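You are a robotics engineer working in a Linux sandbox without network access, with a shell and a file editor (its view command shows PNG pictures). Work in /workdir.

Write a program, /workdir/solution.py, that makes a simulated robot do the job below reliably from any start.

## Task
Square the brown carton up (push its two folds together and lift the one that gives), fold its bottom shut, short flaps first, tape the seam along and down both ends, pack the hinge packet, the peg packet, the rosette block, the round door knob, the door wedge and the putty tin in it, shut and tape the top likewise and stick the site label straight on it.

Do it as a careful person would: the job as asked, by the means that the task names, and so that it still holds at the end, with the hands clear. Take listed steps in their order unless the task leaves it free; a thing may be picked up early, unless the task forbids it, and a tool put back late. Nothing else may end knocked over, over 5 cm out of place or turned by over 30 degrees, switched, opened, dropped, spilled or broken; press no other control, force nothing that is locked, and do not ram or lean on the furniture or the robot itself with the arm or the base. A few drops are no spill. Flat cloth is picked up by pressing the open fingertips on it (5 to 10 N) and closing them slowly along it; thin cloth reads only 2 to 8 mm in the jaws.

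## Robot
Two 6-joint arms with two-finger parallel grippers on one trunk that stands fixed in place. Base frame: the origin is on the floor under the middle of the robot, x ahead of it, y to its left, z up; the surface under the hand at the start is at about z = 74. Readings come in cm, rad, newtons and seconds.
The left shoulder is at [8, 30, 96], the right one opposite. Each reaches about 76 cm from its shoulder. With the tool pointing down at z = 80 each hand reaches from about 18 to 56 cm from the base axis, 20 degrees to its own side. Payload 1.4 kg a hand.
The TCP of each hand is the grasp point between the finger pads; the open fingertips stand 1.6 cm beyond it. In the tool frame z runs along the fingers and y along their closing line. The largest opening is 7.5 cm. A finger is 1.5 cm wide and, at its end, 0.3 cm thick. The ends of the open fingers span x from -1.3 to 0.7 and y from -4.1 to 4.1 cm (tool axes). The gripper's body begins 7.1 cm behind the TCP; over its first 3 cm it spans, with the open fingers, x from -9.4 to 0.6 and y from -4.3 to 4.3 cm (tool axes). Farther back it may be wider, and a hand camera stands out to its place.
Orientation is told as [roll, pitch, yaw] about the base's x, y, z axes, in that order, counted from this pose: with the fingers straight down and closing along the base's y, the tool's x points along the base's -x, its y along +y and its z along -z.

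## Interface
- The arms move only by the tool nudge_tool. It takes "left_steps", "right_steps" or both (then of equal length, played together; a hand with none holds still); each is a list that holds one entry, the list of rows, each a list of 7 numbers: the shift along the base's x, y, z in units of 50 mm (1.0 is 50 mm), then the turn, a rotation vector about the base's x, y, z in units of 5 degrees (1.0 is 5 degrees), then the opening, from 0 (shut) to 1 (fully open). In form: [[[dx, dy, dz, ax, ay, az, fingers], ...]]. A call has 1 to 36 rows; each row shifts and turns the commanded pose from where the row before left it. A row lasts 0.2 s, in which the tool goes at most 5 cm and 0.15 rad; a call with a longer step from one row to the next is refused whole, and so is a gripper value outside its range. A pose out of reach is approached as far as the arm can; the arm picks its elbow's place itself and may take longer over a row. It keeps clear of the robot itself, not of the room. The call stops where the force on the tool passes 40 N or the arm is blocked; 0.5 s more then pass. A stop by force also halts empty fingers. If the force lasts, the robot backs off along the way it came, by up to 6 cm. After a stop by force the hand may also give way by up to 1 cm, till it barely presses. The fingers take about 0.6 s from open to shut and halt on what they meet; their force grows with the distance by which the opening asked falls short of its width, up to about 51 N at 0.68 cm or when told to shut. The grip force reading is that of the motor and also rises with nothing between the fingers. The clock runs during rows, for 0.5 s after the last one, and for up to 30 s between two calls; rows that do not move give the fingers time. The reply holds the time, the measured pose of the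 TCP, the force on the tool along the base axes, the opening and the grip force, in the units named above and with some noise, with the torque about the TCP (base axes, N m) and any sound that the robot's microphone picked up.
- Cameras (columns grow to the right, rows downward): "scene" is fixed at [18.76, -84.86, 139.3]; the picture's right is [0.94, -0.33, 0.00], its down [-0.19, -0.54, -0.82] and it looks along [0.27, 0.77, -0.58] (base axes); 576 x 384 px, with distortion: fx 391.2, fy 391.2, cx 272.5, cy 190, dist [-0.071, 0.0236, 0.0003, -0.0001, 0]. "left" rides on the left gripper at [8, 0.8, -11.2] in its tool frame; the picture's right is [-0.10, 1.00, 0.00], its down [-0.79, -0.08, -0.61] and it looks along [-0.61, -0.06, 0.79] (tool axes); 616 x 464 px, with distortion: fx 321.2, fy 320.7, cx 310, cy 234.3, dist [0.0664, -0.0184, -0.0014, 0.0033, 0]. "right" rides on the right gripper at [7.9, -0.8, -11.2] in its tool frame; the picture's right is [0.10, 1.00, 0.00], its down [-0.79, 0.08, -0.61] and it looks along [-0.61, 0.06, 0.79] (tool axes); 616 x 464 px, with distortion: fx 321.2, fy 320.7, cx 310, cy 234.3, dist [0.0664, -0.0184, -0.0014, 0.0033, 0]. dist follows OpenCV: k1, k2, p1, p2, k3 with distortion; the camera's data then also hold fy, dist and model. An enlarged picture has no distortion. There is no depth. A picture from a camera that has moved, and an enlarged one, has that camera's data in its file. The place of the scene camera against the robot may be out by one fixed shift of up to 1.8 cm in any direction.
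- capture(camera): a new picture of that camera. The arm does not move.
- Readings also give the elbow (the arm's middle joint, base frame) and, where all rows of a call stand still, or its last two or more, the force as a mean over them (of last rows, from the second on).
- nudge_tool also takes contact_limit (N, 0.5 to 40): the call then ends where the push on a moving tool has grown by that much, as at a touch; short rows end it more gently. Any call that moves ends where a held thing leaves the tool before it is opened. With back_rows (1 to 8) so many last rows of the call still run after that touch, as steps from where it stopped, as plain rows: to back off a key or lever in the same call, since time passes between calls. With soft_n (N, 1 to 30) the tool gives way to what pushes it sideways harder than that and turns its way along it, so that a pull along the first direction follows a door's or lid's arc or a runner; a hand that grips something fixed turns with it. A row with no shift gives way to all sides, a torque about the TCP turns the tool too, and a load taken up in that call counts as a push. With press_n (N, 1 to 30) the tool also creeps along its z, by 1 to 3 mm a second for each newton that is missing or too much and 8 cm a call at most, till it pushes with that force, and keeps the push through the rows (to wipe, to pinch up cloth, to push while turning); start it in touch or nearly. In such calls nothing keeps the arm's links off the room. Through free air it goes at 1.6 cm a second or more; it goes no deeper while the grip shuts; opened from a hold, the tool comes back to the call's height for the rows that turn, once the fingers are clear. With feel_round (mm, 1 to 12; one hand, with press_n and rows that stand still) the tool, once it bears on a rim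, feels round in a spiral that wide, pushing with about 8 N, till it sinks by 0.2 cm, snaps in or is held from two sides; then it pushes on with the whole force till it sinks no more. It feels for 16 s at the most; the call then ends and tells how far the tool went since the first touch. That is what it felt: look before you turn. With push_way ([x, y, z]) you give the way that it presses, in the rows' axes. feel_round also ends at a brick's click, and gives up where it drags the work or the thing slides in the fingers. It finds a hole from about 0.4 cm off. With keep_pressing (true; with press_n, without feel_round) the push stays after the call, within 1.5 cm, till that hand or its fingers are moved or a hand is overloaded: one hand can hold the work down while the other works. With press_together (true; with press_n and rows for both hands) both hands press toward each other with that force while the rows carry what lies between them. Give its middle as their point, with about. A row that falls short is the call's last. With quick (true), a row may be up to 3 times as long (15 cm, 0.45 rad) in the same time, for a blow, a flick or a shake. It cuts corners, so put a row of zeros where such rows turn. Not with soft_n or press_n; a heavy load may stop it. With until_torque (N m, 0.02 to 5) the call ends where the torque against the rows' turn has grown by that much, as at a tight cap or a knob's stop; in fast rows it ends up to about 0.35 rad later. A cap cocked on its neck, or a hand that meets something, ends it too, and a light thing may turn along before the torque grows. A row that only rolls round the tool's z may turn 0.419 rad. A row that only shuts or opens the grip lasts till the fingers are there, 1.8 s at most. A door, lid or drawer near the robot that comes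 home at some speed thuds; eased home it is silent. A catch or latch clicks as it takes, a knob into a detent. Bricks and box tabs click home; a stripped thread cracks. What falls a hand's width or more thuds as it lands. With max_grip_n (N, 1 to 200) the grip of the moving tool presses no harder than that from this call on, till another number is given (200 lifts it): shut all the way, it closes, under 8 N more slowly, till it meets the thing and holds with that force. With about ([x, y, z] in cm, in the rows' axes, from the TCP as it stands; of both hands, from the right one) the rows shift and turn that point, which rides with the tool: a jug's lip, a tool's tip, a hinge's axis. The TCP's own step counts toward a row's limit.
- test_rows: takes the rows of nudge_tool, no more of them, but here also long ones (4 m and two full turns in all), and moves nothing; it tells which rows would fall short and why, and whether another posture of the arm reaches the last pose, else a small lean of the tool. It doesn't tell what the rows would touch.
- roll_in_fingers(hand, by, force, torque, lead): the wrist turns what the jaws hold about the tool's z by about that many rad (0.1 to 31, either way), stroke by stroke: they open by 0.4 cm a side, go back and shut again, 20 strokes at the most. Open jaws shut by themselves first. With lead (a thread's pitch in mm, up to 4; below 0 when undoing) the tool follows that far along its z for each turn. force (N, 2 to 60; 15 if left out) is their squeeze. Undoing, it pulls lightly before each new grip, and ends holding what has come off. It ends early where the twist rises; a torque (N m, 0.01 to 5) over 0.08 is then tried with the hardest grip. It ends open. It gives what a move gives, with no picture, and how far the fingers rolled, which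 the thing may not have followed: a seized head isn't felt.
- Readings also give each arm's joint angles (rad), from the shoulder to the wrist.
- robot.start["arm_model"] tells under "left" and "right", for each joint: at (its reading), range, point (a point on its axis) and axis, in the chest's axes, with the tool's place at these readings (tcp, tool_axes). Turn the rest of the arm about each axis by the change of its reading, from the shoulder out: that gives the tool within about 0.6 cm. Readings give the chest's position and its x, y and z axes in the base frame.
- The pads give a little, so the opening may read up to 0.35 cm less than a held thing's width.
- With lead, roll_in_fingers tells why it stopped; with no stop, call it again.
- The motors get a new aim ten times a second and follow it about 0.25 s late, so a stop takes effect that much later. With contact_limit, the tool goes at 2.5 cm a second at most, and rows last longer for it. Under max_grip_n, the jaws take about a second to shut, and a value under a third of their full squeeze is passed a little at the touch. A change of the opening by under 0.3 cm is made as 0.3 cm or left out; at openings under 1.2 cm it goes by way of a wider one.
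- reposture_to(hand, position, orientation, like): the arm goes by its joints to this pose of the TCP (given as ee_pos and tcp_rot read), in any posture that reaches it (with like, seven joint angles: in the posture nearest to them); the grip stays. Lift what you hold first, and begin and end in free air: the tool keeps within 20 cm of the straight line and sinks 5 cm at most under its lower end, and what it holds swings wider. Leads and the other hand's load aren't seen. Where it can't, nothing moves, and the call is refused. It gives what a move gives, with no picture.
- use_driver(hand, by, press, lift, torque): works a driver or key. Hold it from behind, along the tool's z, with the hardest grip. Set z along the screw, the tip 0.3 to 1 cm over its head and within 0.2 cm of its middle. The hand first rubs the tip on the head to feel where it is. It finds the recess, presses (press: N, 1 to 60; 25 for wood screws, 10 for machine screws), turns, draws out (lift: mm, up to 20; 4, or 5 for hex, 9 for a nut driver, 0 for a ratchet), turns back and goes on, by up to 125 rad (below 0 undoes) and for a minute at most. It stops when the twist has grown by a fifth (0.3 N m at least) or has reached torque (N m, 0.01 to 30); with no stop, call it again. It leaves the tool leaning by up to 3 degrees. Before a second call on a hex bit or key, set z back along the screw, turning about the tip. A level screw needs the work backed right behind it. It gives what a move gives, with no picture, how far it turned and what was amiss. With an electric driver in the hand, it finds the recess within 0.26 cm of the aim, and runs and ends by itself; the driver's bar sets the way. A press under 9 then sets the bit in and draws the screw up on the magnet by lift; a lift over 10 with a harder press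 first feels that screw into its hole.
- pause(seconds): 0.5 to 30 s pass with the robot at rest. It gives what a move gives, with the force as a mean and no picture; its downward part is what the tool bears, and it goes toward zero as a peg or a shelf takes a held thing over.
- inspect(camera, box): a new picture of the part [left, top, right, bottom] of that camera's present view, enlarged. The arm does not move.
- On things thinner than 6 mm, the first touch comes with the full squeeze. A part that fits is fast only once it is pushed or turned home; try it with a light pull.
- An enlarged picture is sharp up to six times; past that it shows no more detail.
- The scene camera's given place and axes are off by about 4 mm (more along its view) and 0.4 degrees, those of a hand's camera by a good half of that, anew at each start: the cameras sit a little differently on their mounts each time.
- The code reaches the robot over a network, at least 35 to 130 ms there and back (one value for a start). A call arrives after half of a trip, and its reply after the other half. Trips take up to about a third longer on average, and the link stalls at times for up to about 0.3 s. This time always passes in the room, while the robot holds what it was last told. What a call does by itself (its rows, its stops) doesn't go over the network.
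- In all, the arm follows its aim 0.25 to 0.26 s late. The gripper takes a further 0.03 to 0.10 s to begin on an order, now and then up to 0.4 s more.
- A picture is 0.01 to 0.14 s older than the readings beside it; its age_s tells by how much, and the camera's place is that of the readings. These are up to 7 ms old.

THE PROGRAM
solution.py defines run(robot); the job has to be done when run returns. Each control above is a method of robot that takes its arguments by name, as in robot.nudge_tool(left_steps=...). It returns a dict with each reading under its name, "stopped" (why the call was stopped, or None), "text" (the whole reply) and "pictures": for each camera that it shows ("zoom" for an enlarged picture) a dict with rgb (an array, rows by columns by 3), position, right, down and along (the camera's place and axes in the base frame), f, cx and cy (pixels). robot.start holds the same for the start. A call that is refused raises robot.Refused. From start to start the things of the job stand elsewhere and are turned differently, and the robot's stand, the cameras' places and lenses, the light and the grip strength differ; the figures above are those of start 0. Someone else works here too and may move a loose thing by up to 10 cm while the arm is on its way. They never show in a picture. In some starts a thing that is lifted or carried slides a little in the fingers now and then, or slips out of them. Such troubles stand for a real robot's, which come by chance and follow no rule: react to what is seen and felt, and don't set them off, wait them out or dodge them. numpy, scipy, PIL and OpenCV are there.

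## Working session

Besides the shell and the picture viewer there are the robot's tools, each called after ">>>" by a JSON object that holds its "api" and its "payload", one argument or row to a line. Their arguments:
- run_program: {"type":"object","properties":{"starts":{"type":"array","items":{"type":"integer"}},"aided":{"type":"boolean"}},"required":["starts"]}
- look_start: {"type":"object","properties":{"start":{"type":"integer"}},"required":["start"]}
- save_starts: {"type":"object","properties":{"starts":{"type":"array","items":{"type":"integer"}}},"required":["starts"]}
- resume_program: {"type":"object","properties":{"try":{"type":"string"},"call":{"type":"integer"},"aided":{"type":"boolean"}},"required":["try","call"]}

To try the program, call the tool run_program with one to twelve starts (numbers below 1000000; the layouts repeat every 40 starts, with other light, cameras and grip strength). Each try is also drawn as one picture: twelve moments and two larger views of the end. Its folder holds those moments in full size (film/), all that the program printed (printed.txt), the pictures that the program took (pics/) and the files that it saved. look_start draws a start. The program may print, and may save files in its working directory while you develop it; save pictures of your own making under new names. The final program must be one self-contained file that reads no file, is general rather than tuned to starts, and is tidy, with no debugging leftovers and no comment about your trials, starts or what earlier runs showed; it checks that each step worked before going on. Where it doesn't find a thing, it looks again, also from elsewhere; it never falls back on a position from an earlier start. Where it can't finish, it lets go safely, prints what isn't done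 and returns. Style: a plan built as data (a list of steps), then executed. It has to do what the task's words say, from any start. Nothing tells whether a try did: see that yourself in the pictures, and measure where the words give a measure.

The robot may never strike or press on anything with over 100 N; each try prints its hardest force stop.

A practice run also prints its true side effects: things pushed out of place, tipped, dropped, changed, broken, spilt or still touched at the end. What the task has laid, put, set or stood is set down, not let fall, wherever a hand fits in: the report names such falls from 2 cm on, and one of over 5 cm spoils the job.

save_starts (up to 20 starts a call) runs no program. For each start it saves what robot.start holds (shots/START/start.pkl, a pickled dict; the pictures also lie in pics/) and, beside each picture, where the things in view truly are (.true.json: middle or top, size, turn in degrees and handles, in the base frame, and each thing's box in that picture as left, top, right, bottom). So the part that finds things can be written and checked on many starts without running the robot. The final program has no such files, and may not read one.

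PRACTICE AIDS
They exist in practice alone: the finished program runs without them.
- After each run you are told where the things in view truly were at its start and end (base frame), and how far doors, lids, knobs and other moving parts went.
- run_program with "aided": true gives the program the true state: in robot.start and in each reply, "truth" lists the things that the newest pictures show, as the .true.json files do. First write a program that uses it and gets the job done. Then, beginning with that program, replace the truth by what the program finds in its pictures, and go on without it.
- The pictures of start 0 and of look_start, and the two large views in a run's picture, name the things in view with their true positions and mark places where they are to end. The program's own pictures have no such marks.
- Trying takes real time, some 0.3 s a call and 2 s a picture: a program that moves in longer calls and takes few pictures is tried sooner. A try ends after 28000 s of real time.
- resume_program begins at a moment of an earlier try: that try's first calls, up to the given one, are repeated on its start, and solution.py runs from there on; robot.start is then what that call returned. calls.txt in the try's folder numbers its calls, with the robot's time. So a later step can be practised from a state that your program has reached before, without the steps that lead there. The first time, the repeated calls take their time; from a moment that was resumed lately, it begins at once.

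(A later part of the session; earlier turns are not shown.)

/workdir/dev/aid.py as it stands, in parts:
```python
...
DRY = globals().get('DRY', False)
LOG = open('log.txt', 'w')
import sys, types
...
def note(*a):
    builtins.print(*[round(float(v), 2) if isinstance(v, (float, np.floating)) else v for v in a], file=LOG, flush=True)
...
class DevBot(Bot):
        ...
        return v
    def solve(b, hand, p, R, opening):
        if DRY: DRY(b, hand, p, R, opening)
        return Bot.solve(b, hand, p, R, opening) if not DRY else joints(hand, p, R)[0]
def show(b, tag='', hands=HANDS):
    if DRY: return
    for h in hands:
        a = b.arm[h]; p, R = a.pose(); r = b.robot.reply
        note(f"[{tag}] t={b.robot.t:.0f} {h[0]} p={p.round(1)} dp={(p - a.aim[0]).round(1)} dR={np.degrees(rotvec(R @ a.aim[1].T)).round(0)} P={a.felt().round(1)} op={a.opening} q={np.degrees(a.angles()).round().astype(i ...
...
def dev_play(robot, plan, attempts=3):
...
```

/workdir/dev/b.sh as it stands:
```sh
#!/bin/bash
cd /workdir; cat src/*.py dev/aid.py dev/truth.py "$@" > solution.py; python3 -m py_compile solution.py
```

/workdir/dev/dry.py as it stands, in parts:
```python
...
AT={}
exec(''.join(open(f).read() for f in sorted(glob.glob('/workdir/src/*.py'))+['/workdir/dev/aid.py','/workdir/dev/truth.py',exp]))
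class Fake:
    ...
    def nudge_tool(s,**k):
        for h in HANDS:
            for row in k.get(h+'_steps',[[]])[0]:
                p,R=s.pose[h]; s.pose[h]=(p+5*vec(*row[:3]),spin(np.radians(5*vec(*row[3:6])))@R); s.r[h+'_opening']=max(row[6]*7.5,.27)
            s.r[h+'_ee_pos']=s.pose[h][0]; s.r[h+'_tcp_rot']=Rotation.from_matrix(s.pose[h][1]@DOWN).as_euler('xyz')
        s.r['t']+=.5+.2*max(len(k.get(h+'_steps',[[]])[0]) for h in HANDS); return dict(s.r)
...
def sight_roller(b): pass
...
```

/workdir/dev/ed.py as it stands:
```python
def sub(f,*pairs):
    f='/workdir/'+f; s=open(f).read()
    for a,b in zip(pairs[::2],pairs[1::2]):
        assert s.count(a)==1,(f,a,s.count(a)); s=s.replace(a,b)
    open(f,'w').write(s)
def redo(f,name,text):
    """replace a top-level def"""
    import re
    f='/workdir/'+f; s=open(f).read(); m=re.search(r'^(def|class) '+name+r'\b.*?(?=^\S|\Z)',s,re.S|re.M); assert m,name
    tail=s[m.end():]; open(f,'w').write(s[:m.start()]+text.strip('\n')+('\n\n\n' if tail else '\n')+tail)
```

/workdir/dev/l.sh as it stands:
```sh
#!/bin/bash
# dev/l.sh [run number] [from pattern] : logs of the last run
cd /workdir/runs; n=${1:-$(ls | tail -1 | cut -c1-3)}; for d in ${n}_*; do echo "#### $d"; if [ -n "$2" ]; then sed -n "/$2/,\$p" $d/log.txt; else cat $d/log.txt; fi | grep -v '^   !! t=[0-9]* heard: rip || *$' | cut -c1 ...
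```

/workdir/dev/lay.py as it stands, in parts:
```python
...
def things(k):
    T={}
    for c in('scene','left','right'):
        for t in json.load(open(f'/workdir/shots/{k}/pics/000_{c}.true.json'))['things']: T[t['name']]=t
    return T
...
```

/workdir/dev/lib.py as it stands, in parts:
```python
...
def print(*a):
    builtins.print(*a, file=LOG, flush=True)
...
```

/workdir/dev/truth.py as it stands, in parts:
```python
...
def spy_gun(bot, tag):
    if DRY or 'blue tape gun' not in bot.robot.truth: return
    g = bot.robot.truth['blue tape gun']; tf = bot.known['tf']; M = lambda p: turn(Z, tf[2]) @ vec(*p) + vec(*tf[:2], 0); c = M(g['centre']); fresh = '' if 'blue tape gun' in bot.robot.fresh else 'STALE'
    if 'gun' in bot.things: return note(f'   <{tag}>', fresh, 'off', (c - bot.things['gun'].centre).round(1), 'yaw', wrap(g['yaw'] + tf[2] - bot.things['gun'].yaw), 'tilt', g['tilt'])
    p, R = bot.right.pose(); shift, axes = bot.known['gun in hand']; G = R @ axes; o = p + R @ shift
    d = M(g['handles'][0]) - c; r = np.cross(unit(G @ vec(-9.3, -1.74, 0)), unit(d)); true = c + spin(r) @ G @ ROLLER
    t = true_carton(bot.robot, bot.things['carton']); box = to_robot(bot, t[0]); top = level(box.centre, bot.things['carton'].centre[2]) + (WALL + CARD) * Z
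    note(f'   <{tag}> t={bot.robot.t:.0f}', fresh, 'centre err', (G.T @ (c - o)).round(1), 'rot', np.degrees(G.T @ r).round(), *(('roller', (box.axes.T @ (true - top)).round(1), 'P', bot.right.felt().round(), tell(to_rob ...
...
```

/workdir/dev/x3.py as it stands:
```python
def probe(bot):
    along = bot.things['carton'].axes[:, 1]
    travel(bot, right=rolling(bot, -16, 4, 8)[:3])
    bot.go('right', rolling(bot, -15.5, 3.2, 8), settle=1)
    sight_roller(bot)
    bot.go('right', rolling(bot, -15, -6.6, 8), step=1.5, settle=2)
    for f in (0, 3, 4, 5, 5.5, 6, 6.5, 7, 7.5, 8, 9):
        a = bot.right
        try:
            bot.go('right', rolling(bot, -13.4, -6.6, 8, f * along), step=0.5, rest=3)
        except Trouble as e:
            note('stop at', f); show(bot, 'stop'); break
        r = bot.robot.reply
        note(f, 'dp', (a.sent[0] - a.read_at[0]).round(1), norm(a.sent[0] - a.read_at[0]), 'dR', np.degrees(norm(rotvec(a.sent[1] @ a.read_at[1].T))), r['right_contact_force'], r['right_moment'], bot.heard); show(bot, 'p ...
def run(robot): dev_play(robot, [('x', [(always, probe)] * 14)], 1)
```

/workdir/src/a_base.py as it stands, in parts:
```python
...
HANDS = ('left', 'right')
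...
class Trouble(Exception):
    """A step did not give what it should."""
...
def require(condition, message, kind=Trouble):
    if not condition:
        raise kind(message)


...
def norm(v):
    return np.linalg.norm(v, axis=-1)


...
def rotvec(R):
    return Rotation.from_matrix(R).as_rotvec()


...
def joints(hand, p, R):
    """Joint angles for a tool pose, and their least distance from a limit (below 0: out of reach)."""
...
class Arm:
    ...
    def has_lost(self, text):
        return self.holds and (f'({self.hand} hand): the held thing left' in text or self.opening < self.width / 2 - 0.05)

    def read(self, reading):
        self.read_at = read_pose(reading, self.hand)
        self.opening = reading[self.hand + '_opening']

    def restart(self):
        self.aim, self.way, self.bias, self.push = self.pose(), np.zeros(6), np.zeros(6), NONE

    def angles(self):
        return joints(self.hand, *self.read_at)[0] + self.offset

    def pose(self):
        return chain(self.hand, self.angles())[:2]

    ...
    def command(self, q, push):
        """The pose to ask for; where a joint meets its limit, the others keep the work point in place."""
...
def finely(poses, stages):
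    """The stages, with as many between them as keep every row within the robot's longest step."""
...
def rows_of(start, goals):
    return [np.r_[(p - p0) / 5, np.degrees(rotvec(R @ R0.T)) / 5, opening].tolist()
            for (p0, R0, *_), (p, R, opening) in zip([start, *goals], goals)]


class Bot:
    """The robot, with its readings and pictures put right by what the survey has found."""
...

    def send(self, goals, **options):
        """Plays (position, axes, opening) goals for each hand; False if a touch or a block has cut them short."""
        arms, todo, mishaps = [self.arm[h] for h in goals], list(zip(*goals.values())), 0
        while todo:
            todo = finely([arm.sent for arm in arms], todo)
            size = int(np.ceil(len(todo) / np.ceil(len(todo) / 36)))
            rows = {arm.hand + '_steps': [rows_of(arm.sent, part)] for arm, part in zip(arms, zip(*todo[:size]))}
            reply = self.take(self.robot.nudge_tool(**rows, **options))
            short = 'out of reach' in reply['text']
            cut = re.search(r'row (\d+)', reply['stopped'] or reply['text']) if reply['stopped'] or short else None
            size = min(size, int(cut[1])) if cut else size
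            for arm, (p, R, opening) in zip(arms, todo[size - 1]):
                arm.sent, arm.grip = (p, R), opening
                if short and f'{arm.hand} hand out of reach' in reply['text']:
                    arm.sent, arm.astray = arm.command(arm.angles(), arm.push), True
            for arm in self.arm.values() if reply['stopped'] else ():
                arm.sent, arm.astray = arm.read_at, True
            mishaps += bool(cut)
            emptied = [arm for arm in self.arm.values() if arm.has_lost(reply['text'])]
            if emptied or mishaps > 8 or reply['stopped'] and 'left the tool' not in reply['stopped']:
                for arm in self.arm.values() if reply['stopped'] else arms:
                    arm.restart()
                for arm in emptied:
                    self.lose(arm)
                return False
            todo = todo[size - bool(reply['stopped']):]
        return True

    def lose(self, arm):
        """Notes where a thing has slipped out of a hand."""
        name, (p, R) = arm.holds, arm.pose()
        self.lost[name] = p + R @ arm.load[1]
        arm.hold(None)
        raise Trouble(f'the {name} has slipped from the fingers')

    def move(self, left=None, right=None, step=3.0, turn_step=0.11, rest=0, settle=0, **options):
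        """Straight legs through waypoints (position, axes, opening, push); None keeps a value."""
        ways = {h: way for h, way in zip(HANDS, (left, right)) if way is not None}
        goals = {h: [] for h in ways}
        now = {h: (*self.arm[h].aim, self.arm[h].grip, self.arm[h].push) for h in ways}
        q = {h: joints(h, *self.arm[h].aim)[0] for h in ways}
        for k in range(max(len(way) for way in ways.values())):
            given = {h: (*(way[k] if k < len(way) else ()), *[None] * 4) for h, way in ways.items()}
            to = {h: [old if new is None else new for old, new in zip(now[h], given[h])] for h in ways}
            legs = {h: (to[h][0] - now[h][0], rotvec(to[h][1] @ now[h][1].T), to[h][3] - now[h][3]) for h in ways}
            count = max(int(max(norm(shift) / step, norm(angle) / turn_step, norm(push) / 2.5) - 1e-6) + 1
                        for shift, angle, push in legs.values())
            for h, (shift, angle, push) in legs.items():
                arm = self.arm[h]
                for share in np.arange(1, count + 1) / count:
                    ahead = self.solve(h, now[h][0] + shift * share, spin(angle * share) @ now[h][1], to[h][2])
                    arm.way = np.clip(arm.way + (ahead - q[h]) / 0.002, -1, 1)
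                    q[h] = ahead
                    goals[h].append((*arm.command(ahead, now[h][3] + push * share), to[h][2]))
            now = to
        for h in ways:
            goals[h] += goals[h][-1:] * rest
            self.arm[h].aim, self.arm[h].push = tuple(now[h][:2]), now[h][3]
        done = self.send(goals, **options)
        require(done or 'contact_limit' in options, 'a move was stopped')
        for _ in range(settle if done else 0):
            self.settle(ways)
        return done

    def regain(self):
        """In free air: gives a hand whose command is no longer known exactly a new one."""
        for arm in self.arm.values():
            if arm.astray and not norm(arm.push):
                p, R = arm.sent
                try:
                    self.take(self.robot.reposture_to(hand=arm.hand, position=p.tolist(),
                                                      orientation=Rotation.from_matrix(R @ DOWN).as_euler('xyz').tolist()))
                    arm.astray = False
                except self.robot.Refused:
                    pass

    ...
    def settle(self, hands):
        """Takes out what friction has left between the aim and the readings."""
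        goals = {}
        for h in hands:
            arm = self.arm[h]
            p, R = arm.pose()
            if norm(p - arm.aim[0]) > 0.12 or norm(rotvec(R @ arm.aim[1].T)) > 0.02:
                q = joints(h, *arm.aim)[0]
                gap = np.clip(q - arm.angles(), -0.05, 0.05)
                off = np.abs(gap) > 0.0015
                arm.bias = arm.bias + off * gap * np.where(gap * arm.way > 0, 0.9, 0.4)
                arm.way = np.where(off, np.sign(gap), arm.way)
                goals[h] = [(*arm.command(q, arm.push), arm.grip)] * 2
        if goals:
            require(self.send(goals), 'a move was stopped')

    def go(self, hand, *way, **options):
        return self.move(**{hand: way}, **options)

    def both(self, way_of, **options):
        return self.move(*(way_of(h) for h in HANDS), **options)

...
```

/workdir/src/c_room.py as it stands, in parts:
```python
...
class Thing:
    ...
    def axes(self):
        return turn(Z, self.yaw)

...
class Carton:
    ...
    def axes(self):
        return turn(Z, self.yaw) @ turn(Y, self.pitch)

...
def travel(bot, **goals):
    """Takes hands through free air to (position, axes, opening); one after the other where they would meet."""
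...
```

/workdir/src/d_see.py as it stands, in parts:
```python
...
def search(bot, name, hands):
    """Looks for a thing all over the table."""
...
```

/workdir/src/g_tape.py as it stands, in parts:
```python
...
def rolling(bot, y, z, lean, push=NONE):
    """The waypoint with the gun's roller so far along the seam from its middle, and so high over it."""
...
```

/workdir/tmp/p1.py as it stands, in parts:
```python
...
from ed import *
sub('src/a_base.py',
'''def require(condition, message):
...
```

View /workdir/runs/095_start9/film.png

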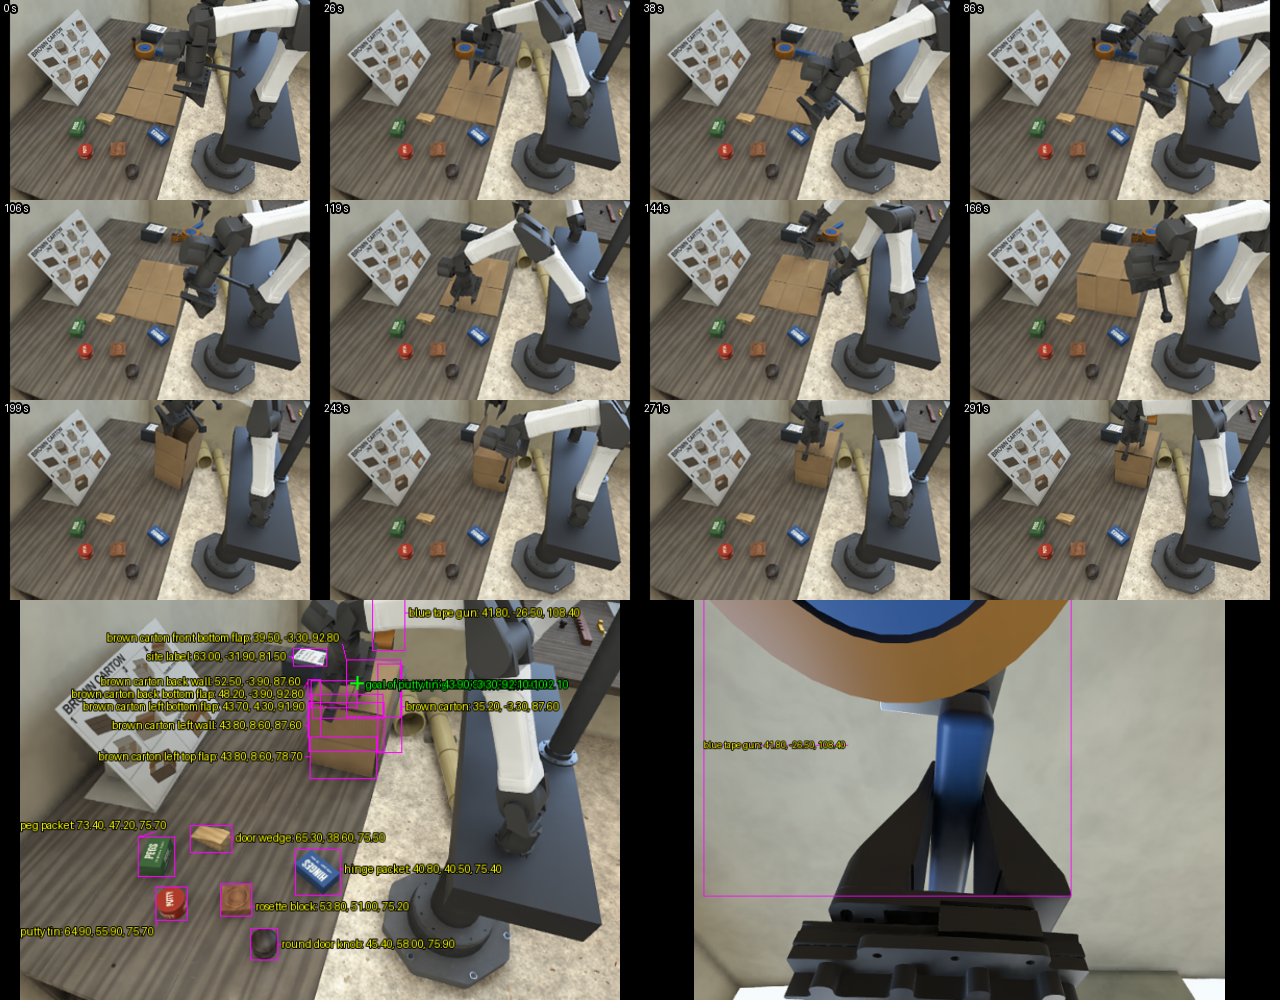

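```bash
cd /workdir && tail -5 runs/095_start9/calls.txt; sed -n '139,146p' runs/094_start9/calls.txt; cat runs/095_start9/printed.txt | head; grep -h "blocked" runs/*/log.txt | cut -c1-100 | sort | uniq -c | sort -rn | head -30; grep -l "blocked" runs/*/log.txt
```

```text
138 282.1 s nudge_tool
139 284.1 s nudge_tool
140 285.6 s nudge_tool
141 291.0 s nudge_tool
142 291.0 s capture
139 284.1 s nudge_tool
140 285.6 s nudge_tool
141 290.6 s nudge_tool
142 291.4 s nudge_tool
143 292.3 s nudge_tool
144 292.4 s capture
145 294.4 s nudge_tool
146 295.3 s nudge_tool
      1 stopped in row 9 (right hand): the arm was blocked (hand on something outside); the commanded pose i
      1 [at] t=32.7 l p=[28.6  -1.63 88.36] dp=[0. 0. 0.] dR=[0. 0. 0.] F=[ 0.  -1.  -0.3] op=7.5 gf=0.0 sto
      1 FAILED in 1 blocked t=46 Trouble('a move was stopped')  | require:26 < move:274 < go:301 < blocked:1
      1 == 1 blocked t=106.1 call=45 cpu=0
      1    !! the right forearm leant on something, up to 40 N | hardest press of base, trunk or arm so far:
      1    !! t=94 stopped in row 1 (right hand): the arm was blocked (hand on something outside); the comma
      1    !! t=92 stopped in row 12 (right hand): the arm was blocked (hand on something outside); the comm
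      1    !! t=90 stopped in row 5 (right hand): the arm was blocked (hand on something outside); the comma
      1    !! t=896 heard: rip | stopped in row 8 (right hand): the arm was blocked; the commanded pose is n
      1    !! t=89 stopped in row 12 (right hand): the arm was blocked (hand on something outside); the comm
      1    !! t=86 stopped in row 9 (right hand): the arm was blocked (hand on something outside); the comma
      1    !! t=315 stopped in row 8 (right hand): the arm was blocked; the commanded pose is now the measur
      1    !! t=299 stopped in row 8 (right hand): the arm was blocked; the commanded pose is now the measur
      1    !! t=291 stopped in row 21 (right hand): the arm was blocked; the commanded pose is now the measu
      1    !! t=126 stopped in row 9 (right hand): the arm was blocked (hand on something outside); the comm
      1    !! t=1077 stopped in row 7 (right hand): the arm was blocked; the commanded pose is now the measu
      1    !! stops so far: 1 | stopped in row 4 (right hand): the arm was blocked; the commanded pose is no
      1    !! stopped in row 29 (right hand): the arm was blocked; the commanded pose is now the measured on
      1    !! stopped in row 27 (left hand): the arm was blocked (arm near the robot's body); the commanded 
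      1    !! stopped in row 2 (left hand): the arm was blocked (hand on something outside); the commanded p
      1    !! heard: rip | stopped in row 5 (right hand): the arm was blocked; the commanded pose is now the
runs/015_start0/log.txt
runs/035_start0/log.txt
runs/037_start0/log.txt
runs/046_start0/log.txt
runs/049_start0/log.txt
runs/052_start0/log.txt
runs/058_start0/log.txt
runs/059_start4/log.txt
runs/060_start9/log.txt
runs/062_start1/log.txt
runs/062_start5/log.txt
runs/064_start5/log.txt
runs/066_start1/log.txt
runs/093_start9/log.txt
runs/094_start7/log.txt
runs/094_start8/log.txt
runs/094_start9/log.txt
runs/095_start9/log.txt
```

```bash
cd /workdir && python3 - <<'E'
import sys; sys.path.insert(0,'dev')
from ed import *
s=open('src/a_base.py').read()
a=s.index("    def send(self, goals"); b=s.index("    def lose(self, arm)")
s=s[:a]+'''    def send(self, goals):
        """Plays (position, axes, opening) goals for each hand.

        Any stop sets the commands of both hands to their readings. After a harmless one they are taken up again.
        """
        hands, todo = list(goals), list(zip(*goals.values()))
        for _ in range(20):
            arms = [self.arm[h] for h in hands]
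            todo = finely([arm.sent for arm in arms], todo)
            size = int(np.ceil(len(todo) / np.ceil(len(todo) / 36)))
            rows = {arm.hand + '_steps': [rows_of(arm.sent, part)] for arm, part in zip(arms, zip(*todo[:size]))}
            reply = self.take(self.robot.nudge_tool(**rows))
            stop, short = reply['stopped'] or '', 'out of reach' in reply['text']
            cut = re.search(r'row (\\d+)', stop or reply['text']) if stop or short else None
            size = min(size, int(cut[1])) if cut else size
            for arm, (p, R, opening) in zip(arms, todo[size - 1]):
                arm.sent, arm.grip = (p, R), opening
                if f'{arm.hand} hand out of reach' in reply['text']:
                    arm.sent, arm.astray = arm.command(arm.angles(), arm.push), True
            if stop:
                still = [arm for arm in self.arm.values() if arm not in arms]
                hands += [arm.hand for arm in still]
                todo = [(*stage, *((*arm.sent, arm.grip) for arm in still)) for stage in todo]
                for arm in self.arm.values():
                    arm.sent = arm.read_at
            emptied = [arm for arm in self.arm.values() if arm.has_lost(reply['text'])]
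            if emptied or stop and not re.search('left the tool|was blocked;', stop):
                break
            todo = todo[size - bool(stop):]
            if not todo:
                return
        for arm in arms + [arm for arm in self.arm.values() if stop]:
            arm.restart()
        for arm in emptied:
            self.lose(arm)
        raise Trouble('a move was stopped')

'''+s[b:]
open('src/a_base.py','w').write(s)
sub('src/a_base.py',
"turn_step=0.11, rest=0, settle=0, **options):","turn_step=0.11, rest=0, settle=0):",
"""        done = self.send(goals, **options)
        require(done or 'contact_limit' in options, 'a move was stopped')
        for _ in range(settle if done else 0):
            self.settle(ways)
        return done
""","""        self.send(goals)
        for _ in range(settle):
            self.settle(ways)
""",
"            require(self.send(goals), 'a move was stopped')","            self.send(goals)",
"        return self.move(**{hand: way}, **options)","        self.move(**{hand: way}, **options)",
"        return self.move(*(way_of(h) for h in HANDS), **options)","        self.move(*(way_of(h) for h in HANDS), **options)",
"            if arm.astray and not norm(arm.push):","            if (arm.astray or norm(arm.pose()[0] - arm.aim[0]) > 3) and not norm(arm.push):")
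sub('dev/aid.py',
"    def solve(b, hand, p, R, opening):","""    def send(b, goals):
        b.goal = {h: g[-1] for h, g in goals.items()}
        return Bot.send(b, goals)
    def take(b, reply):
        Bot.take(b, reply)
        for h, (p, R, _) in getattr(b, 'goal', {}).items() if not DRY else ():
            a = b.arm[h]; d, r = norm(p - a.read_at[0]), np.degrees(norm(rotvec(R @ a.read_at[1].T)))
            if d > 2.5 or r > 6 or reply['stopped']: builtins.print(b.robot.calls, f"t={reply['t']:.1f}", b.known.get('tag'), h, f'dp={d:.1f} dR={r:.1f}', np.degrees(joints(h, p, R)[0] - joints(h, *a.read_at)[0]).round(1), np.degrees(joints(h, p, R)[0]).round(), reply[h + '_contact_force'], (reply['stopped'] or '')[:60], file=LAG, flush=True)
        return reply
    def solve(b, hand, p, R, opening):""","LOG = open('log.txt', 'w')","LOG = open('log.txt', 'w'); LAG = open('lag.txt', 'w')")
E
grep -n "contact_limit\|\.send(" src/*.py dev/dry.py; dev/b.sh dev/x3.py
```

```text
src/a_base.py:324:        self.send(goals)
src/a_base.py:359:            self.send(goals)
```

>>> {"api": "resume_program", "payload": {
  "try": "094_start9",
  "call": 140,
  "aided": false
}}

```text
start 9: the program ran to its end; ended at 364 s after 45 calls; force stops 0; side effects: none; picture: runs/096_start9/film.png
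truly, at the start (base frame, cm): brown carton middle [49.5, 22.0, 74.2], turned -88.0 degrees; hinge packet middle [40.8, 40.5, 75.4], turned -28.0 degrees; brown carton inside top [45.1, 21.8, 82.8], turned -88.0 degrees; peg packet middle [73.4, 47.2, 75.7], turned -77.0 degrees; rosette block middle [53.8, 51.0, 75.2], turned -68.0 degrees; round door knob middle [45.4, 58.0, 75.9], turned 170.0 degrees; door wedge middle [65.3, 38.6, 75.5], turned -10.0 degrees; putty tin middle [64.9, 55.9, 75.7], turned -59.0 degrees; site label middle [63.0, -31.9, 81.5], turned -97.0 degrees; brown carton back bottom flap middle [40.8, 4.7, 75.2], turned to 0.0 degrees (shut 90.0, open 0.0); brown carton right bottom flap middle [41.3, 1.2, 74.5], turned to -0.0 degrees (shut 90.0, open 0.0); brown carton left bottom flap middle [40.4, 25.2, 74.9], turned to 0.0 degrees (shut 90.0, open 0.0); brown carton back wall middle [50.2, 5.0, 75.2], turned to 178.0 degrees (shut 90.0, open 0.0); brown carton front bottom flap middle [40.2, 21.6, 74.2], turned to 0.0 degrees (shut 90.0, open 0.0); brown carton left wall middle [49.4, 25.5, 74.9], turned to 2.0 degrees (shut 90.0, open 0.0); brown carton back top flap middle [59.6, 5.4, 75.2], turned to 0.0 degrees (shut 90.0, open 0.0)
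truly, at the end (base frame, cm): brown carton middle [35.0, 0.0, 87.6], turned -92.0 degrees; hinge packet middle [40.8, 40.5, 75.4], turned -28.0 degrees; brown carton inside top [43.6, -0.4, 92.1], turned -92.0 degrees; peg packet middle [73.4, 47.2, 75.7], turned -77.0 degrees; rosette block middle [53.8, 51.0, 75.2], turned -68.0 degrees; round door knob middle [45.4, 58.0, 75.9], turned 170.0 degrees; door wedge middle [65.3, 38.6, 75.5], turned -10.0 degrees; putty tin middle [64.9, 55.9, 75.7], turned -59.0 degrees; site label middle [63.0, -31.9, 81.5], turned -97.0 degrees; blue tape gun middle [41.2, -42.4, 76.9], turned 67.0 degrees; brown carton right wall middle [43.2, -12.9, 87.6], turned to 87.7 degrees (shut 90.0, open 0.0); brown carton left wall middle [44.1, 11.5, 87.6], turned to 87.7 degrees (shut 90.0, open 0.0); brown carton right bottom flap middle [43.5, -8.6, 91.8], turned to 96.6 degrees (shut 90.0, open 0.0); brown carton right top flap middle [43.2, -12.8, 78.7], turned to 1.4 degrees (shut 90.0, open 0.0); brown carton left bottom flap middle [43.7, 7.2, 91.9], turned to 95.3 degrees (shut 90.0, open 0.0); brown carton left top flap middle [44.1, 11.5, 78.7], turned to 0.0 degrees (shut 90.0, open 0.0)
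truly, parts that move: brown carton back bottom flap turns from 90 (shut) to 0 (open) degrees: 0 at the start, 0 to 90.4 on the way, 59.9 at the end; brown carton right bottom flap turns from 90 (shut) to 0 (open) degrees: -0 at the start, -0 to 96.9 on the way, 96.6 at the end; brown carton left bottom flap turns from 90 (shut) to 0 (open) degrees: 0 at the start, 0 to 95.4 on the way, 95.3 at the end; brown carton back wall turns from 90 (shut) to 0 (open) degrees: 178 at the start, 92 to 178 on the way, 92.1 at the end; brown carton front bottom flap turns from 90 (shut) to 0 (open) degrees: 0 at the start, 0 to 90.4 on the way, 53.5 at the end; brown carton left wall turns from 90 (shut) to 0 (open) degrees: 2 at the start, 2 to 88 on the way, 87.7 at the end; brown carton back top flap turns from 90 (shut) to 0 (open) degrees: 0 at the start, 0 to 0 on the way, 0 at the end; brown carton right wall turns from 90 (shut) to 0 (open) degrees: 87.7 at the start, 87.7 to 87.7 on the way, 87.7 at the end
```

```bash
cd /workdir && W=130 dev/l.sh | grep -v "^\[p\]" | head -50; cat runs/096*/lag.txt | cut -c1-190 | head -60
```

```text
#### 096_start9
resumed /workdir/runs/094_start9/index.pkl 285.6 0.04 fetch_gun
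   !! t=291 stopped in row 21 (right hand): the arm was blocked; the commanded pose is now the measured one || stopped in row 21 (
   sight 0.81 -0.4 0.3
   <sight> t=294 STALE centre err [22.2 20.1  2.5] rot [ -2.  12. -56.] roller [  1.8 -26.3  -9.1] P [-1. -0. -1.] xy=[44.  -1.9] 
[  0.84 -15.16   3.85]
0 dp [0.2 0.1 3.9] 3.95 dR 6.89 [-2.3, -3.3, -5.6] [-0.04, 0.1, 0.06] 
3 dp [0.1 1.5 4.7] 4.9 dR 10.35 [-3.3, -3.9, -5.2] [-0.51, 0.13, 0.03] 
4 dp [-0.1  1.9  4.9] 5.29 dR 11.81 [-3.3, -5.2, -5.0] [-0.68, 0.17, 0.02] 
5 dp [-0.3  2.4  5.2] 5.74 dR 13.35 [-3.2, -6.1, -5.6] [-0.88, 0.18, -0.07] 
5.5 dp [-0.3  2.5  5.4] 5.98 dR 14.17 [-3.3, -7.1, -4.7] [-0.98, 0.25, 0.02] 
   !! t=307 stopped in row 4 (right hand): the arm was blocked; the commanded pose is now the measured one || stopped in row 4 (ri
   !! t=309 stopped in row 3 (right hand): the arm was blocked; the commanded pose is now the measured one || stopped in row 3 (ri
   !! t=311 stopped in row 3 (right hand): the arm was blocked; the commanded pose is now the measured one || stopped in row 3 (ri
   !! t=312 stopped in row 3 (right hand): the arm was blocked; the commanded pose is now the measured one || stopped in row 3 (ri
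   !! t=314 stopped in row 3 (right hand): the arm was blocked; the commanded pose is now the measured one || stopped in row 3 (ri
   !! t=316 stopped in row 3 (right hand): the arm was blocked; the commanded pose is now the measured one || stopped in row 3 (ri
   !! t=318 stopped in row 3 (right hand): the arm was blocked; the commanded pose is now the measured one || stopped in row 3 (ri
   !! t=319 stopped in row 3 (right hand): the arm was blocked; the commanded pose is now the measured one || stopped in row 3 (ri
   !! t=321 stopped in row 3 (right hand): the arm was blocked; the commanded pose is now the measured one || stopped in row 3 (ri
   !! t=322 stopped in row 3 (right hand): the arm was blocked; the commanded pose is now the measured one || stopped in row 3 (ri
   !! t=324 stopped in row 3 (right hand): the arm was blocked; the commanded pose is now the measured one || stopped in row 3 (ri
   !! t=326 stopped in row 3 (right hand): the arm was blocked; the commanded pose is now the measured one || stopped in row 3 (ri
   !! t=328 stopped in row 3 (right hand): the arm was blocked; the commanded pose is now the measured one || stopped in row 3 (ri
   !! t=329 stopped in row 3 (right hand): the arm was blocked; the commanded pose is now the measured one || stopped in row 3 (ri
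   !! t=331 stopped in row 3 (right hand): the arm was blocked; the commanded pose is now the measured one || stopped in row 3 (ri
   !! t=333 stopped in row 3 (right hand): the arm was blocked; the commanded pose is now the measured one || stopped in row 3 (ri
   !! t=334 stopped in row 3 (right hand): the arm was blocked; the commanded pose is now the measured one || stopped in row 3 (ri
   !! t=336 stopped in row 3 (right hand): the arm was blocked; the commanded pose is now the measured one || stopped in row 3 (ri
   !! t=338 stopped in row 3 (right hand): the arm was blocked; the commanded pose is now the measured one || stopped in row 3 (ri
   !! t=339 stopped in row 3 (right hand): the arm was blocked; the commanded pose is now the measured one || stopped in row 3 (ri
stop at 6
[stop] t=339 l p=[43.6  4.6 94.3] dp=[0. 0. 0.] dR=[0. 0. 0.] P=[0. 0. 0.] op=5.43 q=[ 25  26  85  47  54 -55] lag=[0 0 0 0 0 0]
[stop] t=339 r p=[ 41.5 -23.  102.4] dp=[0. 0. 0.] dR=[0. 0. 0.] P=[ 0.9  1.  -5.3] op=2.18 q=[ 18 -27 154 -30 108   9] lag=[0 0 0
== 13 probe t=339.4 call=173 cpu=0
   <over> t=355 STALE centre err [ 0.8 -0.9  5.9] rot [ 0. -1. -0.]
   <laid> STALE off [ 1.2 -0.1  8.5] yaw -1.15 tilt 2
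== 14 let_go t=364.2 call=185 cpu=0
ALL DONE
141 t=291.0 probe right dp=6.2 dR=13.9 [  0.2  -2.4   0.2 -11.7   0.9  -0.9] [ 10. -37. 129. -15.  98.  10.] [0.4, 0.2, -3.0] stopped in row 21 (right hand): the arm was blocked; the com
142 t=292.3 probe right dp=3.2 dR=6.4 [ 0.5 -1.9 -0.2 -4.3  1.1 -1.1] [ 10. -37. 129. -15.  98.  10.] [1.5, -0.4, -2.1] 
143 t=293.1 probe right dp=3.1 dR=6.5 [ 0.6 -1.9  0.2 -4.8  1.9 -1. ] [ 11. -37. 131. -17. 100.  10.] [1.0, -0.2, -2.5] 
146 t=296.1 probe right dp=2.7 dR=6.5 [ 0.4 -0.4  0.3 -6.4  1.6 -1.1] [ 13. -31. 154. -43. 103.   9.] [0.8, -1.6, -2.8] 
147 t=297.0 probe right dp=2.8 dR=5.9 [-0.3 -2.2  0.3 -4.1  0.2 -0.9] [ 12. -34. 155. -44. 102.   9.] [2.9, 0.8, -2.3] 
149 t=299.9 probe right dp=3.9 dR=6.9 [ 0.6 -0.6 -2.3 -4.   1.3 -0.2] [ 17. -30. 152. -44. 108.  10.] [-2.3, -3.3, -5.6] 
150 t=301.5 probe right dp=4.9 dR=10.4 [ 1.  -0.6 -2.4 -5.2 -1.6  3.8] [ 18. -30. 152. -45. 105.  14.] [-3.3, -3.9, -5.2] 
151 t=302.9 probe right dp=5.3 dR=11.8 [ 1.1 -0.9 -2.4 -5.4 -2.6  5.1] [ 18. -30. 152. -45. 104.  16.] [-3.3, -5.2, -5.0] 
152 t=304.2 probe right dp=5.7 dR=13.3 [ 1.4 -1.1 -2.5 -5.5 -3.4  6.4] [ 18. -30. 152. -45. 103.  17.] [-3.2, -6.1, -5.6] 
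153 t=305.6 probe right dp=6.0 dR=14.2 [ 1.4 -1.3 -2.5 -5.6 -4.   7. ] [ 19. -30. 152. -46. 102.  18.] [-3.3, -7.1, -4.7] 
154 t=307.4 probe right dp=7.4 dR=17.4 [ 1.5 -1.6 -2.6 -8.1 -4.8  7.7] [ 19. -30. 152. -46. 102.  19.] [0.2, -0.3, -2.7] stopped in row 4 (right hand): the arm was blocked; the comm
155 t=309.1 probe right dp=8.4 dR=18.9 [  1.2  -2.   -2.7 -10.1  -5.2   6.8] [ 19. -30. 152. -46. 102.  19.] [-0.1, -0.4, -2.4] stopped in row 3 (right hand): the arm was blocked; the comm
156 t=310.8 probe right dp=9.4 dR=20.8 [  1.1  -2.7  -2.8 -11.6  -4.8   6.8] [ 19. -30. 152. -46. 102.  19.] [0.1, -0.6, -3.0] stopped in row 3 (right hand): the arm was blocked; the comm
157 t=312.4 probe right dp=8.8 dR=19.6 [  1.1  -2.6  -2.9 -10.2  -4.6   7.1] [ 19. -30. 152. -46. 102.  19.] [0.2, 0.0, -2.3] stopped in row 3 (right hand): the arm was blocked; the comm
158 t=314.1 probe right dp=9.6 dR=21.2 [  1.   -2.5  -2.8 -12.5  -4.4   6.8] [ 19. -30. 152. -46. 102.  19.] [0.1, -0.5, -3.1] stopped in row 3 (right hand): the arm was blocked; the comm
159 t=315.8 probe right dp=8.9 dR=19.9 [  0.9  -2.7  -2.8 -10.4  -5.    6.9] [ 19. -30. 152. -46. 102.  19.] [-0.2, -1.0, -3.9] stopped in row 3 (right hand): the arm was blocked; the comm
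160 t=317.5 probe right dp=9.6 dR=20.9 [  1.2  -3.1  -2.9 -11.5  -4.    6.9] [ 19. -30. 152. -46. 102.  19.] [0.0, 0.0, -2.0] stopped in row 3 (right hand): the arm was blocked; the comm
161 t=319.1 probe right dp=9.2 dR=20.4 [  1.   -2.3  -2.9 -11.6  -4.7   6.6] [ 19. -30. 152. -46. 102.  19.] [-0.4, -0.4, -3.2] stopped in row 3 (right hand): the arm was blocked; the comm
162 t=320.8 probe right dp=9.7 dR=21.1 [  1.   -3.1  -3.  -11.6  -4.4   6.8] [ 19. -30. 152. -46. 102.  19.] [-0.8, -0.3, -3.1] stopped in row 3 (right hand): the arm was blocked; the comm
163 t=322.4 probe right dp=9.3 dR=20.2 [  0.9  -3.4  -3.  -10.   -4.9   6.9] [ 19. -30. 152. -46. 102.  19.] [-0.9, -0.7, -2.6] stopped in row 3 (right hand): the arm was blocked; the comm
164 t=324.1 probe right dp=9.8 dR=21.4 [  1.   -3.2  -3.  -11.7  -4.4   6.8] [ 19. -30. 152. -46. 102.  19.] [-0.2, -0.7, -2.2] stopped in row 3 (right hand): the arm was blocked; the comm
165 t=325.7 probe right dp=9.2 dR=20.0 [ 0.8 -3.3 -3.  -9.9 -4.9  6.9] [ 19. -30. 152. -46. 102.  19.] [-0.4, -0.6, -3.3] stopped in row 3 (right hand): the arm was blocked; the comm
166 t=327.6 probe right dp=9.6 dR=20.8 [  1.2  -3.4  -3.  -11.   -4.1   6.7] [ 19. -30. 152. -46. 102.  19.] [0.7, 0.3, -2.8] stopped in row 3 (right hand): the arm was blocked; the comm
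167 t=329.2 probe right dp=9.1 dR=19.8 [  1.2  -2.8  -3.  -10.4  -4.2   6.7] [ 19. -30. 152. -46. 102.  19.] [-0.3, -0.7, -3.0] stopped in row 3 (right hand): the arm was blocked; the comm
168 t=331.0 probe right dp=9.9 dR=21.5 [  1.1  -2.9  -3.  -12.3  -4.3   6.4] [ 19. -30. 152. -46. 102.  19.] [-0.6, -0.9, -3.1] stopped in row 3 (right hand): the arm was blocked; the comm
169 t=332.6 probe right dp=9.2 dR=20.0 [  1.2  -3.   -3.  -10.4  -4.6   6.6] [ 19. -30. 152. -46. 102.  19.] [-0.6, -0.2, -2.6] stopped in row 3 (right hand): the arm was blocked; the comm
170 t=334.3 probe right dp=9.0 dR=19.6 [  1.   -2.9  -3.  -10.1  -4.3   7. ] [ 19. -30. 152. -46. 102.  19.] [-0.5, -0.5, -2.5] stopped in row 3 (right hand): the arm was blocked; the comm
171 t=336.1 probe right dp=9.6 dR=20.9 [  1.   -2.7  -3.  -12.   -4.1   6.5] [ 19. -30. 152. -46. 102.  19.] [-0.3, 0.5, -2.6] stopped in row 3 (right hand): the arm was blocked; the comm
172 t=337.7 probe right dp=9.0 dR=19.6 [  0.9  -3.   -3.  -10.1  -5.    6.4] [ 19. -30. 152. -46. 102.  19.] [-0.1, -0.6, -2.8] stopped in row 3 (right hand): the arm was blocked; the comm
173 t=339.4 probe right dp=9.5 dR=20.9 [  0.6  -2.7  -3.  -11.8  -4.6   6.8] [ 19. -30. 152. -46. 102.  19.] [0.0, 0.0, -2.8] stopped in row 3 (right hand): the arm was blocked; the comm
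174 t=340.9 let_go right dp=10.5 dR=22.9 [  0.7  -3.   -3.2 -13.4  -4.7   6.9] [ 19. -30. 152. -46. 102.  19.] [-0.5, 0.0, -2.2] 
175 t=342.1 let_go right dp=4.1 dR=7.8 [ 0.2 -1.3 -1.5 -5.1  0.1  0.1] [ 18. -29. 153. -39. 107.  12.] [0.6, 0.3, -4.7] 
176 t=345.6 let_go right dp=2.9 dR=4.3 [ 0.3 -0.4 -2.4 -1.4  0.   0.2] [ 18. -31. 119.  -1. 107.  12.] [-2.4, -2.0, -7.7] 
181 t=354.9 let_go right dp=1.3 dR=6.1 [-1.3  2.5 -2.9  0.2 -6.1 -2.4] [-39.  37.  99.  39.  85.  76.] [-2.8, 3.5, -4.5] 
```

```bash
cd /workdir && python3 - <<'E'
import sys; sys.path.insert(0,'dev')
from ed import *
sub('src/a_base.py',
"""        hands, todo = list(goals), list(zip(*goals.values()))
        for _ in range(20):
""","""        hands, todo, mishaps = list(goals), list(zip(*goals.values())), 0
        while todo:
""",
"""            if emptied or stop and not re.search('left the tool|was blocked;', stop):
                break
            todo = todo[size - bool(stop):]
            if not todo:
                return
        for arm in arms + [arm for arm in self.arm.values() if stop]:
            arm.restart()
        for arm in emptied:
            self.lose(arm)
        raise Trouble('a move was stopped')
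""","""            mishaps += 3 if stop else bool(cut)
            if emptied or mishaps > 8 or stop and not re.search('left the tool|was blocked;', stop):
                for h in hands:
                    self.arm[h].restart()
                for arm in emptied:
                    self.lose(arm)
                raise Trouble('a move was stopped')
            todo = todo[size - bool(stop):]
""")
E
cat > dev/x3.py <<'E'
def probe(bot):
    along = bot.things['carton'].axes[:, 1]
    travel(bot, right=rolling(bot, -16, 4, 8)[:3])
    bot.go('right', rolling(bot, -15.5, 3.2, 8), settle=1)
    sight_roller(bot)
    for f in (6, 7, 8, 9, 10):
        bot.go('right', rolling(bot, -15, -6.8, 8), step=1.5, settle=2)
        bot.heard = ''
        stages = (-13.4, -6.8, 8), (-13.4, -6.4, 8, f * along), (-13.4, -2.2, 8, f * along), (-13.4, -1.5, 8, 3 * along), (-13.7, -0.8, 8)
        try: bot.go('right', *[rolling(bot, *s) for s in stages], step=0.6)
        except Trouble as e:
            note('stop at', f); show(bot, 'stop'); break
        note(f, bot.heard); spy_gun(bot, 'up')
        bot.go('right', rolling(bot, -15.5, 0, 8))
    for f in (10, 13, 16, 19, 22):
        bot.go('left', (None, None, None, -f * Z), rest=3)
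def run(robot): dev_play(robot, [('x', [(always, probe)] * 14)], 1)
E
dev/b.sh dev/x3.py
```

```text
(no output)
```

>>> {"api": "resume_program", "payload": {
  "try": "094_start9",
  "call": 140,
  "aided": true
}}

```text
start 9: the program ran to its end; ended at 320 s after 21 calls; force stops 0; side effects: site tape gun on the floor; site carton back bottom is still touched; site carton front bottom is still touched; picture: runs/097_start9/film.png
truly, at the start (base frame, cm): brown carton middle [49.5, 22.0, 74.2], turned -88.0 degrees; hinge packet middle [40.8, 40.5, 75.4], turned -28.0 degrees; brown carton inside top [45.1, 21.8, 82.8], turned -88.0 degrees; peg packet middle [73.4, 47.2, 75.7], turned -77.0 degrees; rosette block middle [53.8, 51.0, 75.2], turned -68.0 degrees; round door knob middle [45.4, 58.0, 75.9], turned 170.0 degrees; door wedge middle [65.3, 38.6, 75.5], turned -10.0 degrees; putty tin middle [64.9, 55.9, 75.7], turned -59.0 degrees; site label middle [63.0, -31.9, 81.5], turned -97.0 degrees; brown carton back bottom flap middle [40.8, 4.7, 75.2], turned to 0.0 degrees (shut 90.0, open 0.0); brown carton right bottom flap middle [41.3, 1.2, 74.5], turned to -0.0 degrees (shut 90.0, open 0.0); brown carton left bottom flap middle [40.4, 25.2, 74.9], turned to 0.0 degrees (shut 90.0, open 0.0); brown carton back wall middle [50.2, 5.0, 75.2], turned to 178.0 degrees (shut 90.0, open 0.0); brown carton front bottom flap middle [40.2, 21.6, 74.2], turned to 0.0 degrees (shut 90.0, open 0.0); brown carton left wall middle [49.4, 25.5, 74.9], turned to 2.0 degrees (shut 90.0, open 0.0); brown carton back top flap middle [59.6, 5.4, 75.2], turned to 0.0 degrees (shut 90.0, open 0.0)
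truly, at the end (base frame, cm): brown carton middle [35.2, -3.3, 87.6], turned -90.0 degrees; hinge packet middle [40.8, 40.5, 75.4], turned -28.0 degrees; brown carton inside top [43.9, -3.3, 92.1], turned -90.0 degrees; peg packet middle [73.4, 47.2, 75.7], turned -77.0 degrees; rosette block middle [53.8, 51.0, 75.2], turned -68.0 degrees; round door knob middle [45.4, 58.0, 75.9], turned 170.0 degrees; door wedge middle [65.3, 38.6, 75.5], turned -10.0 degrees; putty tin middle [64.9, 55.9, 75.7], turned -59.0 degrees; site label middle [63.0, -31.9, 81.5], turned -97.0 degrees; brown carton left bottom flap middle [43.8, 4.3, 91.9], turned to 95.4 degrees (shut 90.0, open 0.0); brown carton left wall middle [43.9, 8.6, 87.6], turned to 87.8 degrees (shut 90.0, open 0.0); brown carton back bottom flap middle [48.3, -3.9, 92.8], turned to 89.3 degrees (shut 90.0, open 0.0); brown carton front bottom flap middle [39.6, -3.3, 92.7], turned to 89.7 degrees (shut 90.0, open 0.0); brown carton back wall middle [52.6, -3.9, 87.6], turned to 92.2 degrees (shut 90.0, open 0.0); brown carton right bottom flap middle [44.1, -11.5, 91.8], turned to 96.9 degrees (shut 90.0, open 0.0); brown carton left top flap middle [43.9, 8.6, 78.7], turned to 0.0 degrees (shut 90.0, open 0.0)
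truly, parts that move: brown carton back bottom flap turns from 90 (shut) to 0 (open) degrees: 0 at the start, 0 to 90.4 on the way, 89.3 at the end; brown carton right bottom flap turns from 90 (shut) to 0 (open) degrees: -0 at the start, -0 to 96.9 on the way, 96.9 at the end; brown carton left bottom flap turns from 90 (shut) to 0 (open) degrees: 0 at the start, 0 to 95.4 on the way, 95.4 at the end; brown carton back wall turns from 90 (shut) to 0 (open) degrees: 178 at the start, 92.2 to 178 on the way, 92.2 at the end; brown carton front bottom flap turns from 90 (shut) to 0 (open) degrees: 0 at the start, 0 to 90.4 on the way, 89.7 at the end; brown carton left wall turns from 90 (shut) to 0 (open) degrees: 2 at the start, 2 to 87.8 on the way, 87.8 at the end; brown carton back top flap turns from 90 (shut) to 0 (open) degrees: 0 at the start, 0 to 0 on the way, 0 at the end; brown carton left top flap turns from 90 (shut) to 0 (open) degrees: 0 at the start, 0 to 0 on the way, 0 at the end
```

```bash
cd /workdir && W=170 dev/l.sh | grep -v "^\[p\]" | head -40; cat runs/097*/lag.txt | cut -c1-150 | head -40
```

```text
#### 097_start9
resumed /workdir/runs/094_start9/index.pkl 285.6 0.04 fetch_gun
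   sight 0.8 -0.3 0.4
   <sight> t=292  centre err [ 0.2 -0.4  0.5] rot [-0.  1. -0.] roller [ -0.7 -15.4   2.4] P [-2. -1.  2.] xy=[42.5 -3.8] yaw=-0 skew=-2 up=[95 97 90 90] lo=[0 0 0 0]
[  0.24 -15.47   2.55]
6  rip
   <up> t=300  centre err [ 0.6 -0.3  0.4] rot [-0.  2. -0.] roller [  0.1 -13.5  -1. ] P [-2. -1.  2.] xy=[42.5 -3.8] yaw=-0 skew=-2 up=[95 97 90 90] lo=[0 0 0 0]
   !! t=303 heard: snap || 
7  rip
   <up> t=309  centre err [ 0.6 -0.2  0.4] rot [-0.  2.  0.] roller [ -0.1 -13.6  -0.8] P [-1. -0.  0.] xy=[42.5 -3.8] yaw=0 skew=-2 up=[95 97 90 90] lo=[0 0 0 0]
   !! t=311 heard: snap || 
8  rip
   <up> t=317  centre err [ 0.6 -0.3  0.4] rot [-0.  2.  0.] roller [ -0.  -13.6  -0.8] P [-1. -0.  1.] xy=[42.6 -3.8] yaw=0 skew=-2 up=[95 97 90 90] lo=[0 0 0 0]
   !! t=320 heard: snap, thud, thud, thud | stopped in row 5 (right hand): the held thing left the tool; the commanded pose is now the measured one || stopped in row 5 (r
FAILED in 13 probe t=320 call=160 Trouble('the gun has slipped from the fingers')  | lose:297 < send:288 < send:2373 < move:322 < go:360 < probe:2532
[fail] t=320 l p=[43.6  4.3 94.3] dp=[0. 0. 0.] dR=[0. 0. 0.] P=[0. 0. 0.] op=5.4 q=[ 26  27  84  48  54 -56] lag=[0 0 0 0 0 0]
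[fail] t=320 r p=[ 42.2 -25.3 110.4] dp=[0. 0. 0.] dR=[0. 0. 0.] P=[0. 0. 0.] op=0.0 q=[ 12 -31 153 -41 103   8] lag=[0 0 0 0 0 0]
GAVE UP x Trouble('the gun has slipped from the fingers')
141 t=290.6 probe right dp=4.6 dR=10.2 [ 0.3 -2.   0.2 -8.5  1.2 -1.3] [ 10. -37. 129. -15.  98.  10.] [1.6, -0.7, -0.6] 
142 t=291.3 probe right dp=4.4 dR=9.5 [ 0.1 -1.8 -0.  -7.7  0.6 -0.6] [ 11. -37. 131. -17. 100.  10.] [0.8, -0.7, -2.0] 
143 t=292.5 probe right dp=3.8 dR=8.2 [-0.5 -0.9 -0.5 -6.7  0.4  0.7] [ 10. -35. 131. -18. 100.  11.] [-0.2, 1.0, -3.0] 
145 t=294.5 probe right dp=4.2 dR=9.8 [ 0.6 -0.5  0.2 -9.5  1.  -0.8] [ 13. -31. 155. -46. 102.  10.] [-0.5, -1.8, -1.6] 
146 t=295.5 probe right dp=4.3 dR=9.2 [ 0.7 -2.1  0.  -7.2  1.2 -0.8] [ 13. -34. 155. -48. 102.  10.] [2.4, 0.4, -2.4] 
147 t=296.4 probe right dp=3.8 dR=6.8 [ 0.6 -0.6 -2.  -4.3  0.8 -0.7] [ 13. -31. 153. -45. 103.  10.] [-2.2, -1.1, -5.5] 
148 t=300.4 probe right dp=5.5 dR=8.6 [-0.1 -2.1 -3.1 -3.5 -0.5 -0.8] [ 16. -37. 140. -29. 105.  10.] [0.4, 1.2, -6.8] 
149 t=301.1 probe right dp=5.5 dR=8.8 [ 0.4 -2.1 -3.1 -3.6 -1.  -0.1] [ 11. -38. 139. -27. 100.  10.] [0.7, 0.4, -7.3] 
150 t=302.7 probe right dp=4.1 dR=9.4 [ 0.6 -0.6 -0.1 -8.7  0.9 -0.2] [ 13. -31. 155. -47. 103.  10.] [0.1, -0.5, -2.5] 
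151 t=303.7 probe right dp=5.9 dR=11.2 [ 0.2 -2.  -2.  -7.3 -0.4 -0.2] [ 12. -34. 153. -47. 101.  10.] [-0.2, 0.4, -6.3] 
152 t=304.7 probe right dp=4.3 dR=7.7 [ 0.7 -0.8 -2.2 -4.8  1.  -0.2] [ 13. -32. 153. -44. 103.  10.] [-1.7, -1.5, -5.1] 
153 t=308.7 probe right dp=5.2 dR=8.4 [-0.1 -1.9 -2.8 -3.8 -0.3 -0.8] [ 16. -37. 140. -29. 105.  10.] [0.7, 1.4, -7.2] 
154 t=309.4 probe right dp=5.5 dR=8.9 [ 0.2 -2.2 -3.  -3.5 -1.4 -0. ] [ 11. -38. 139. -26. 100.  10.] [-0.7, 0.5, -6.8] 
155 t=311.0 probe right dp=4.3 dR=9.4 [ 0.6 -0.9 -0.3 -8.3  1.  -0.2] [ 13. -32. 155. -46. 103.  10.] [-0.4, -0.8, -2.1] 
156 t=311.9 probe right dp=5.9 dR=11.0 [-0.1 -2.1 -2.2 -6.7  0.6 -0.1] [ 12. -34. 153. -47. 103.  10.] [0.9, 0.9, -4.9] 
157 t=312.9 probe right dp=4.3 dR=7.4 [ 0.  -1.  -2.4 -4.  -0.1 -0.1] [ 12. -32. 153. -44. 101.  10.] [-2.2, -0.1, -5.0] 
158 t=317.2 probe right dp=5.2 dR=8.6 [-0.  -2.3 -2.5 -3.9 -0.3 -0.7] [ 16. -37. 140. -28. 104.  10.] [0.8, 1.4, -7.4] 
159 t=317.9 probe right dp=5.5 dR=8.9 [-0.6 -2.6 -2.8 -3.4 -2.2  0.1] [ 11. -38. 138. -26.  99.  10.] [0.4, -0.5, -7.6] 
160 t=320.3 probe right dp=0.7 dR=0.4 [ 0.8  0.4  1.3 -1.7  1.1 -0.1] [ 13. -32. 154. -46. 102.  10.] [-0.1, 0.4, 0.3] stopped in row 5 (right hand): 
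```

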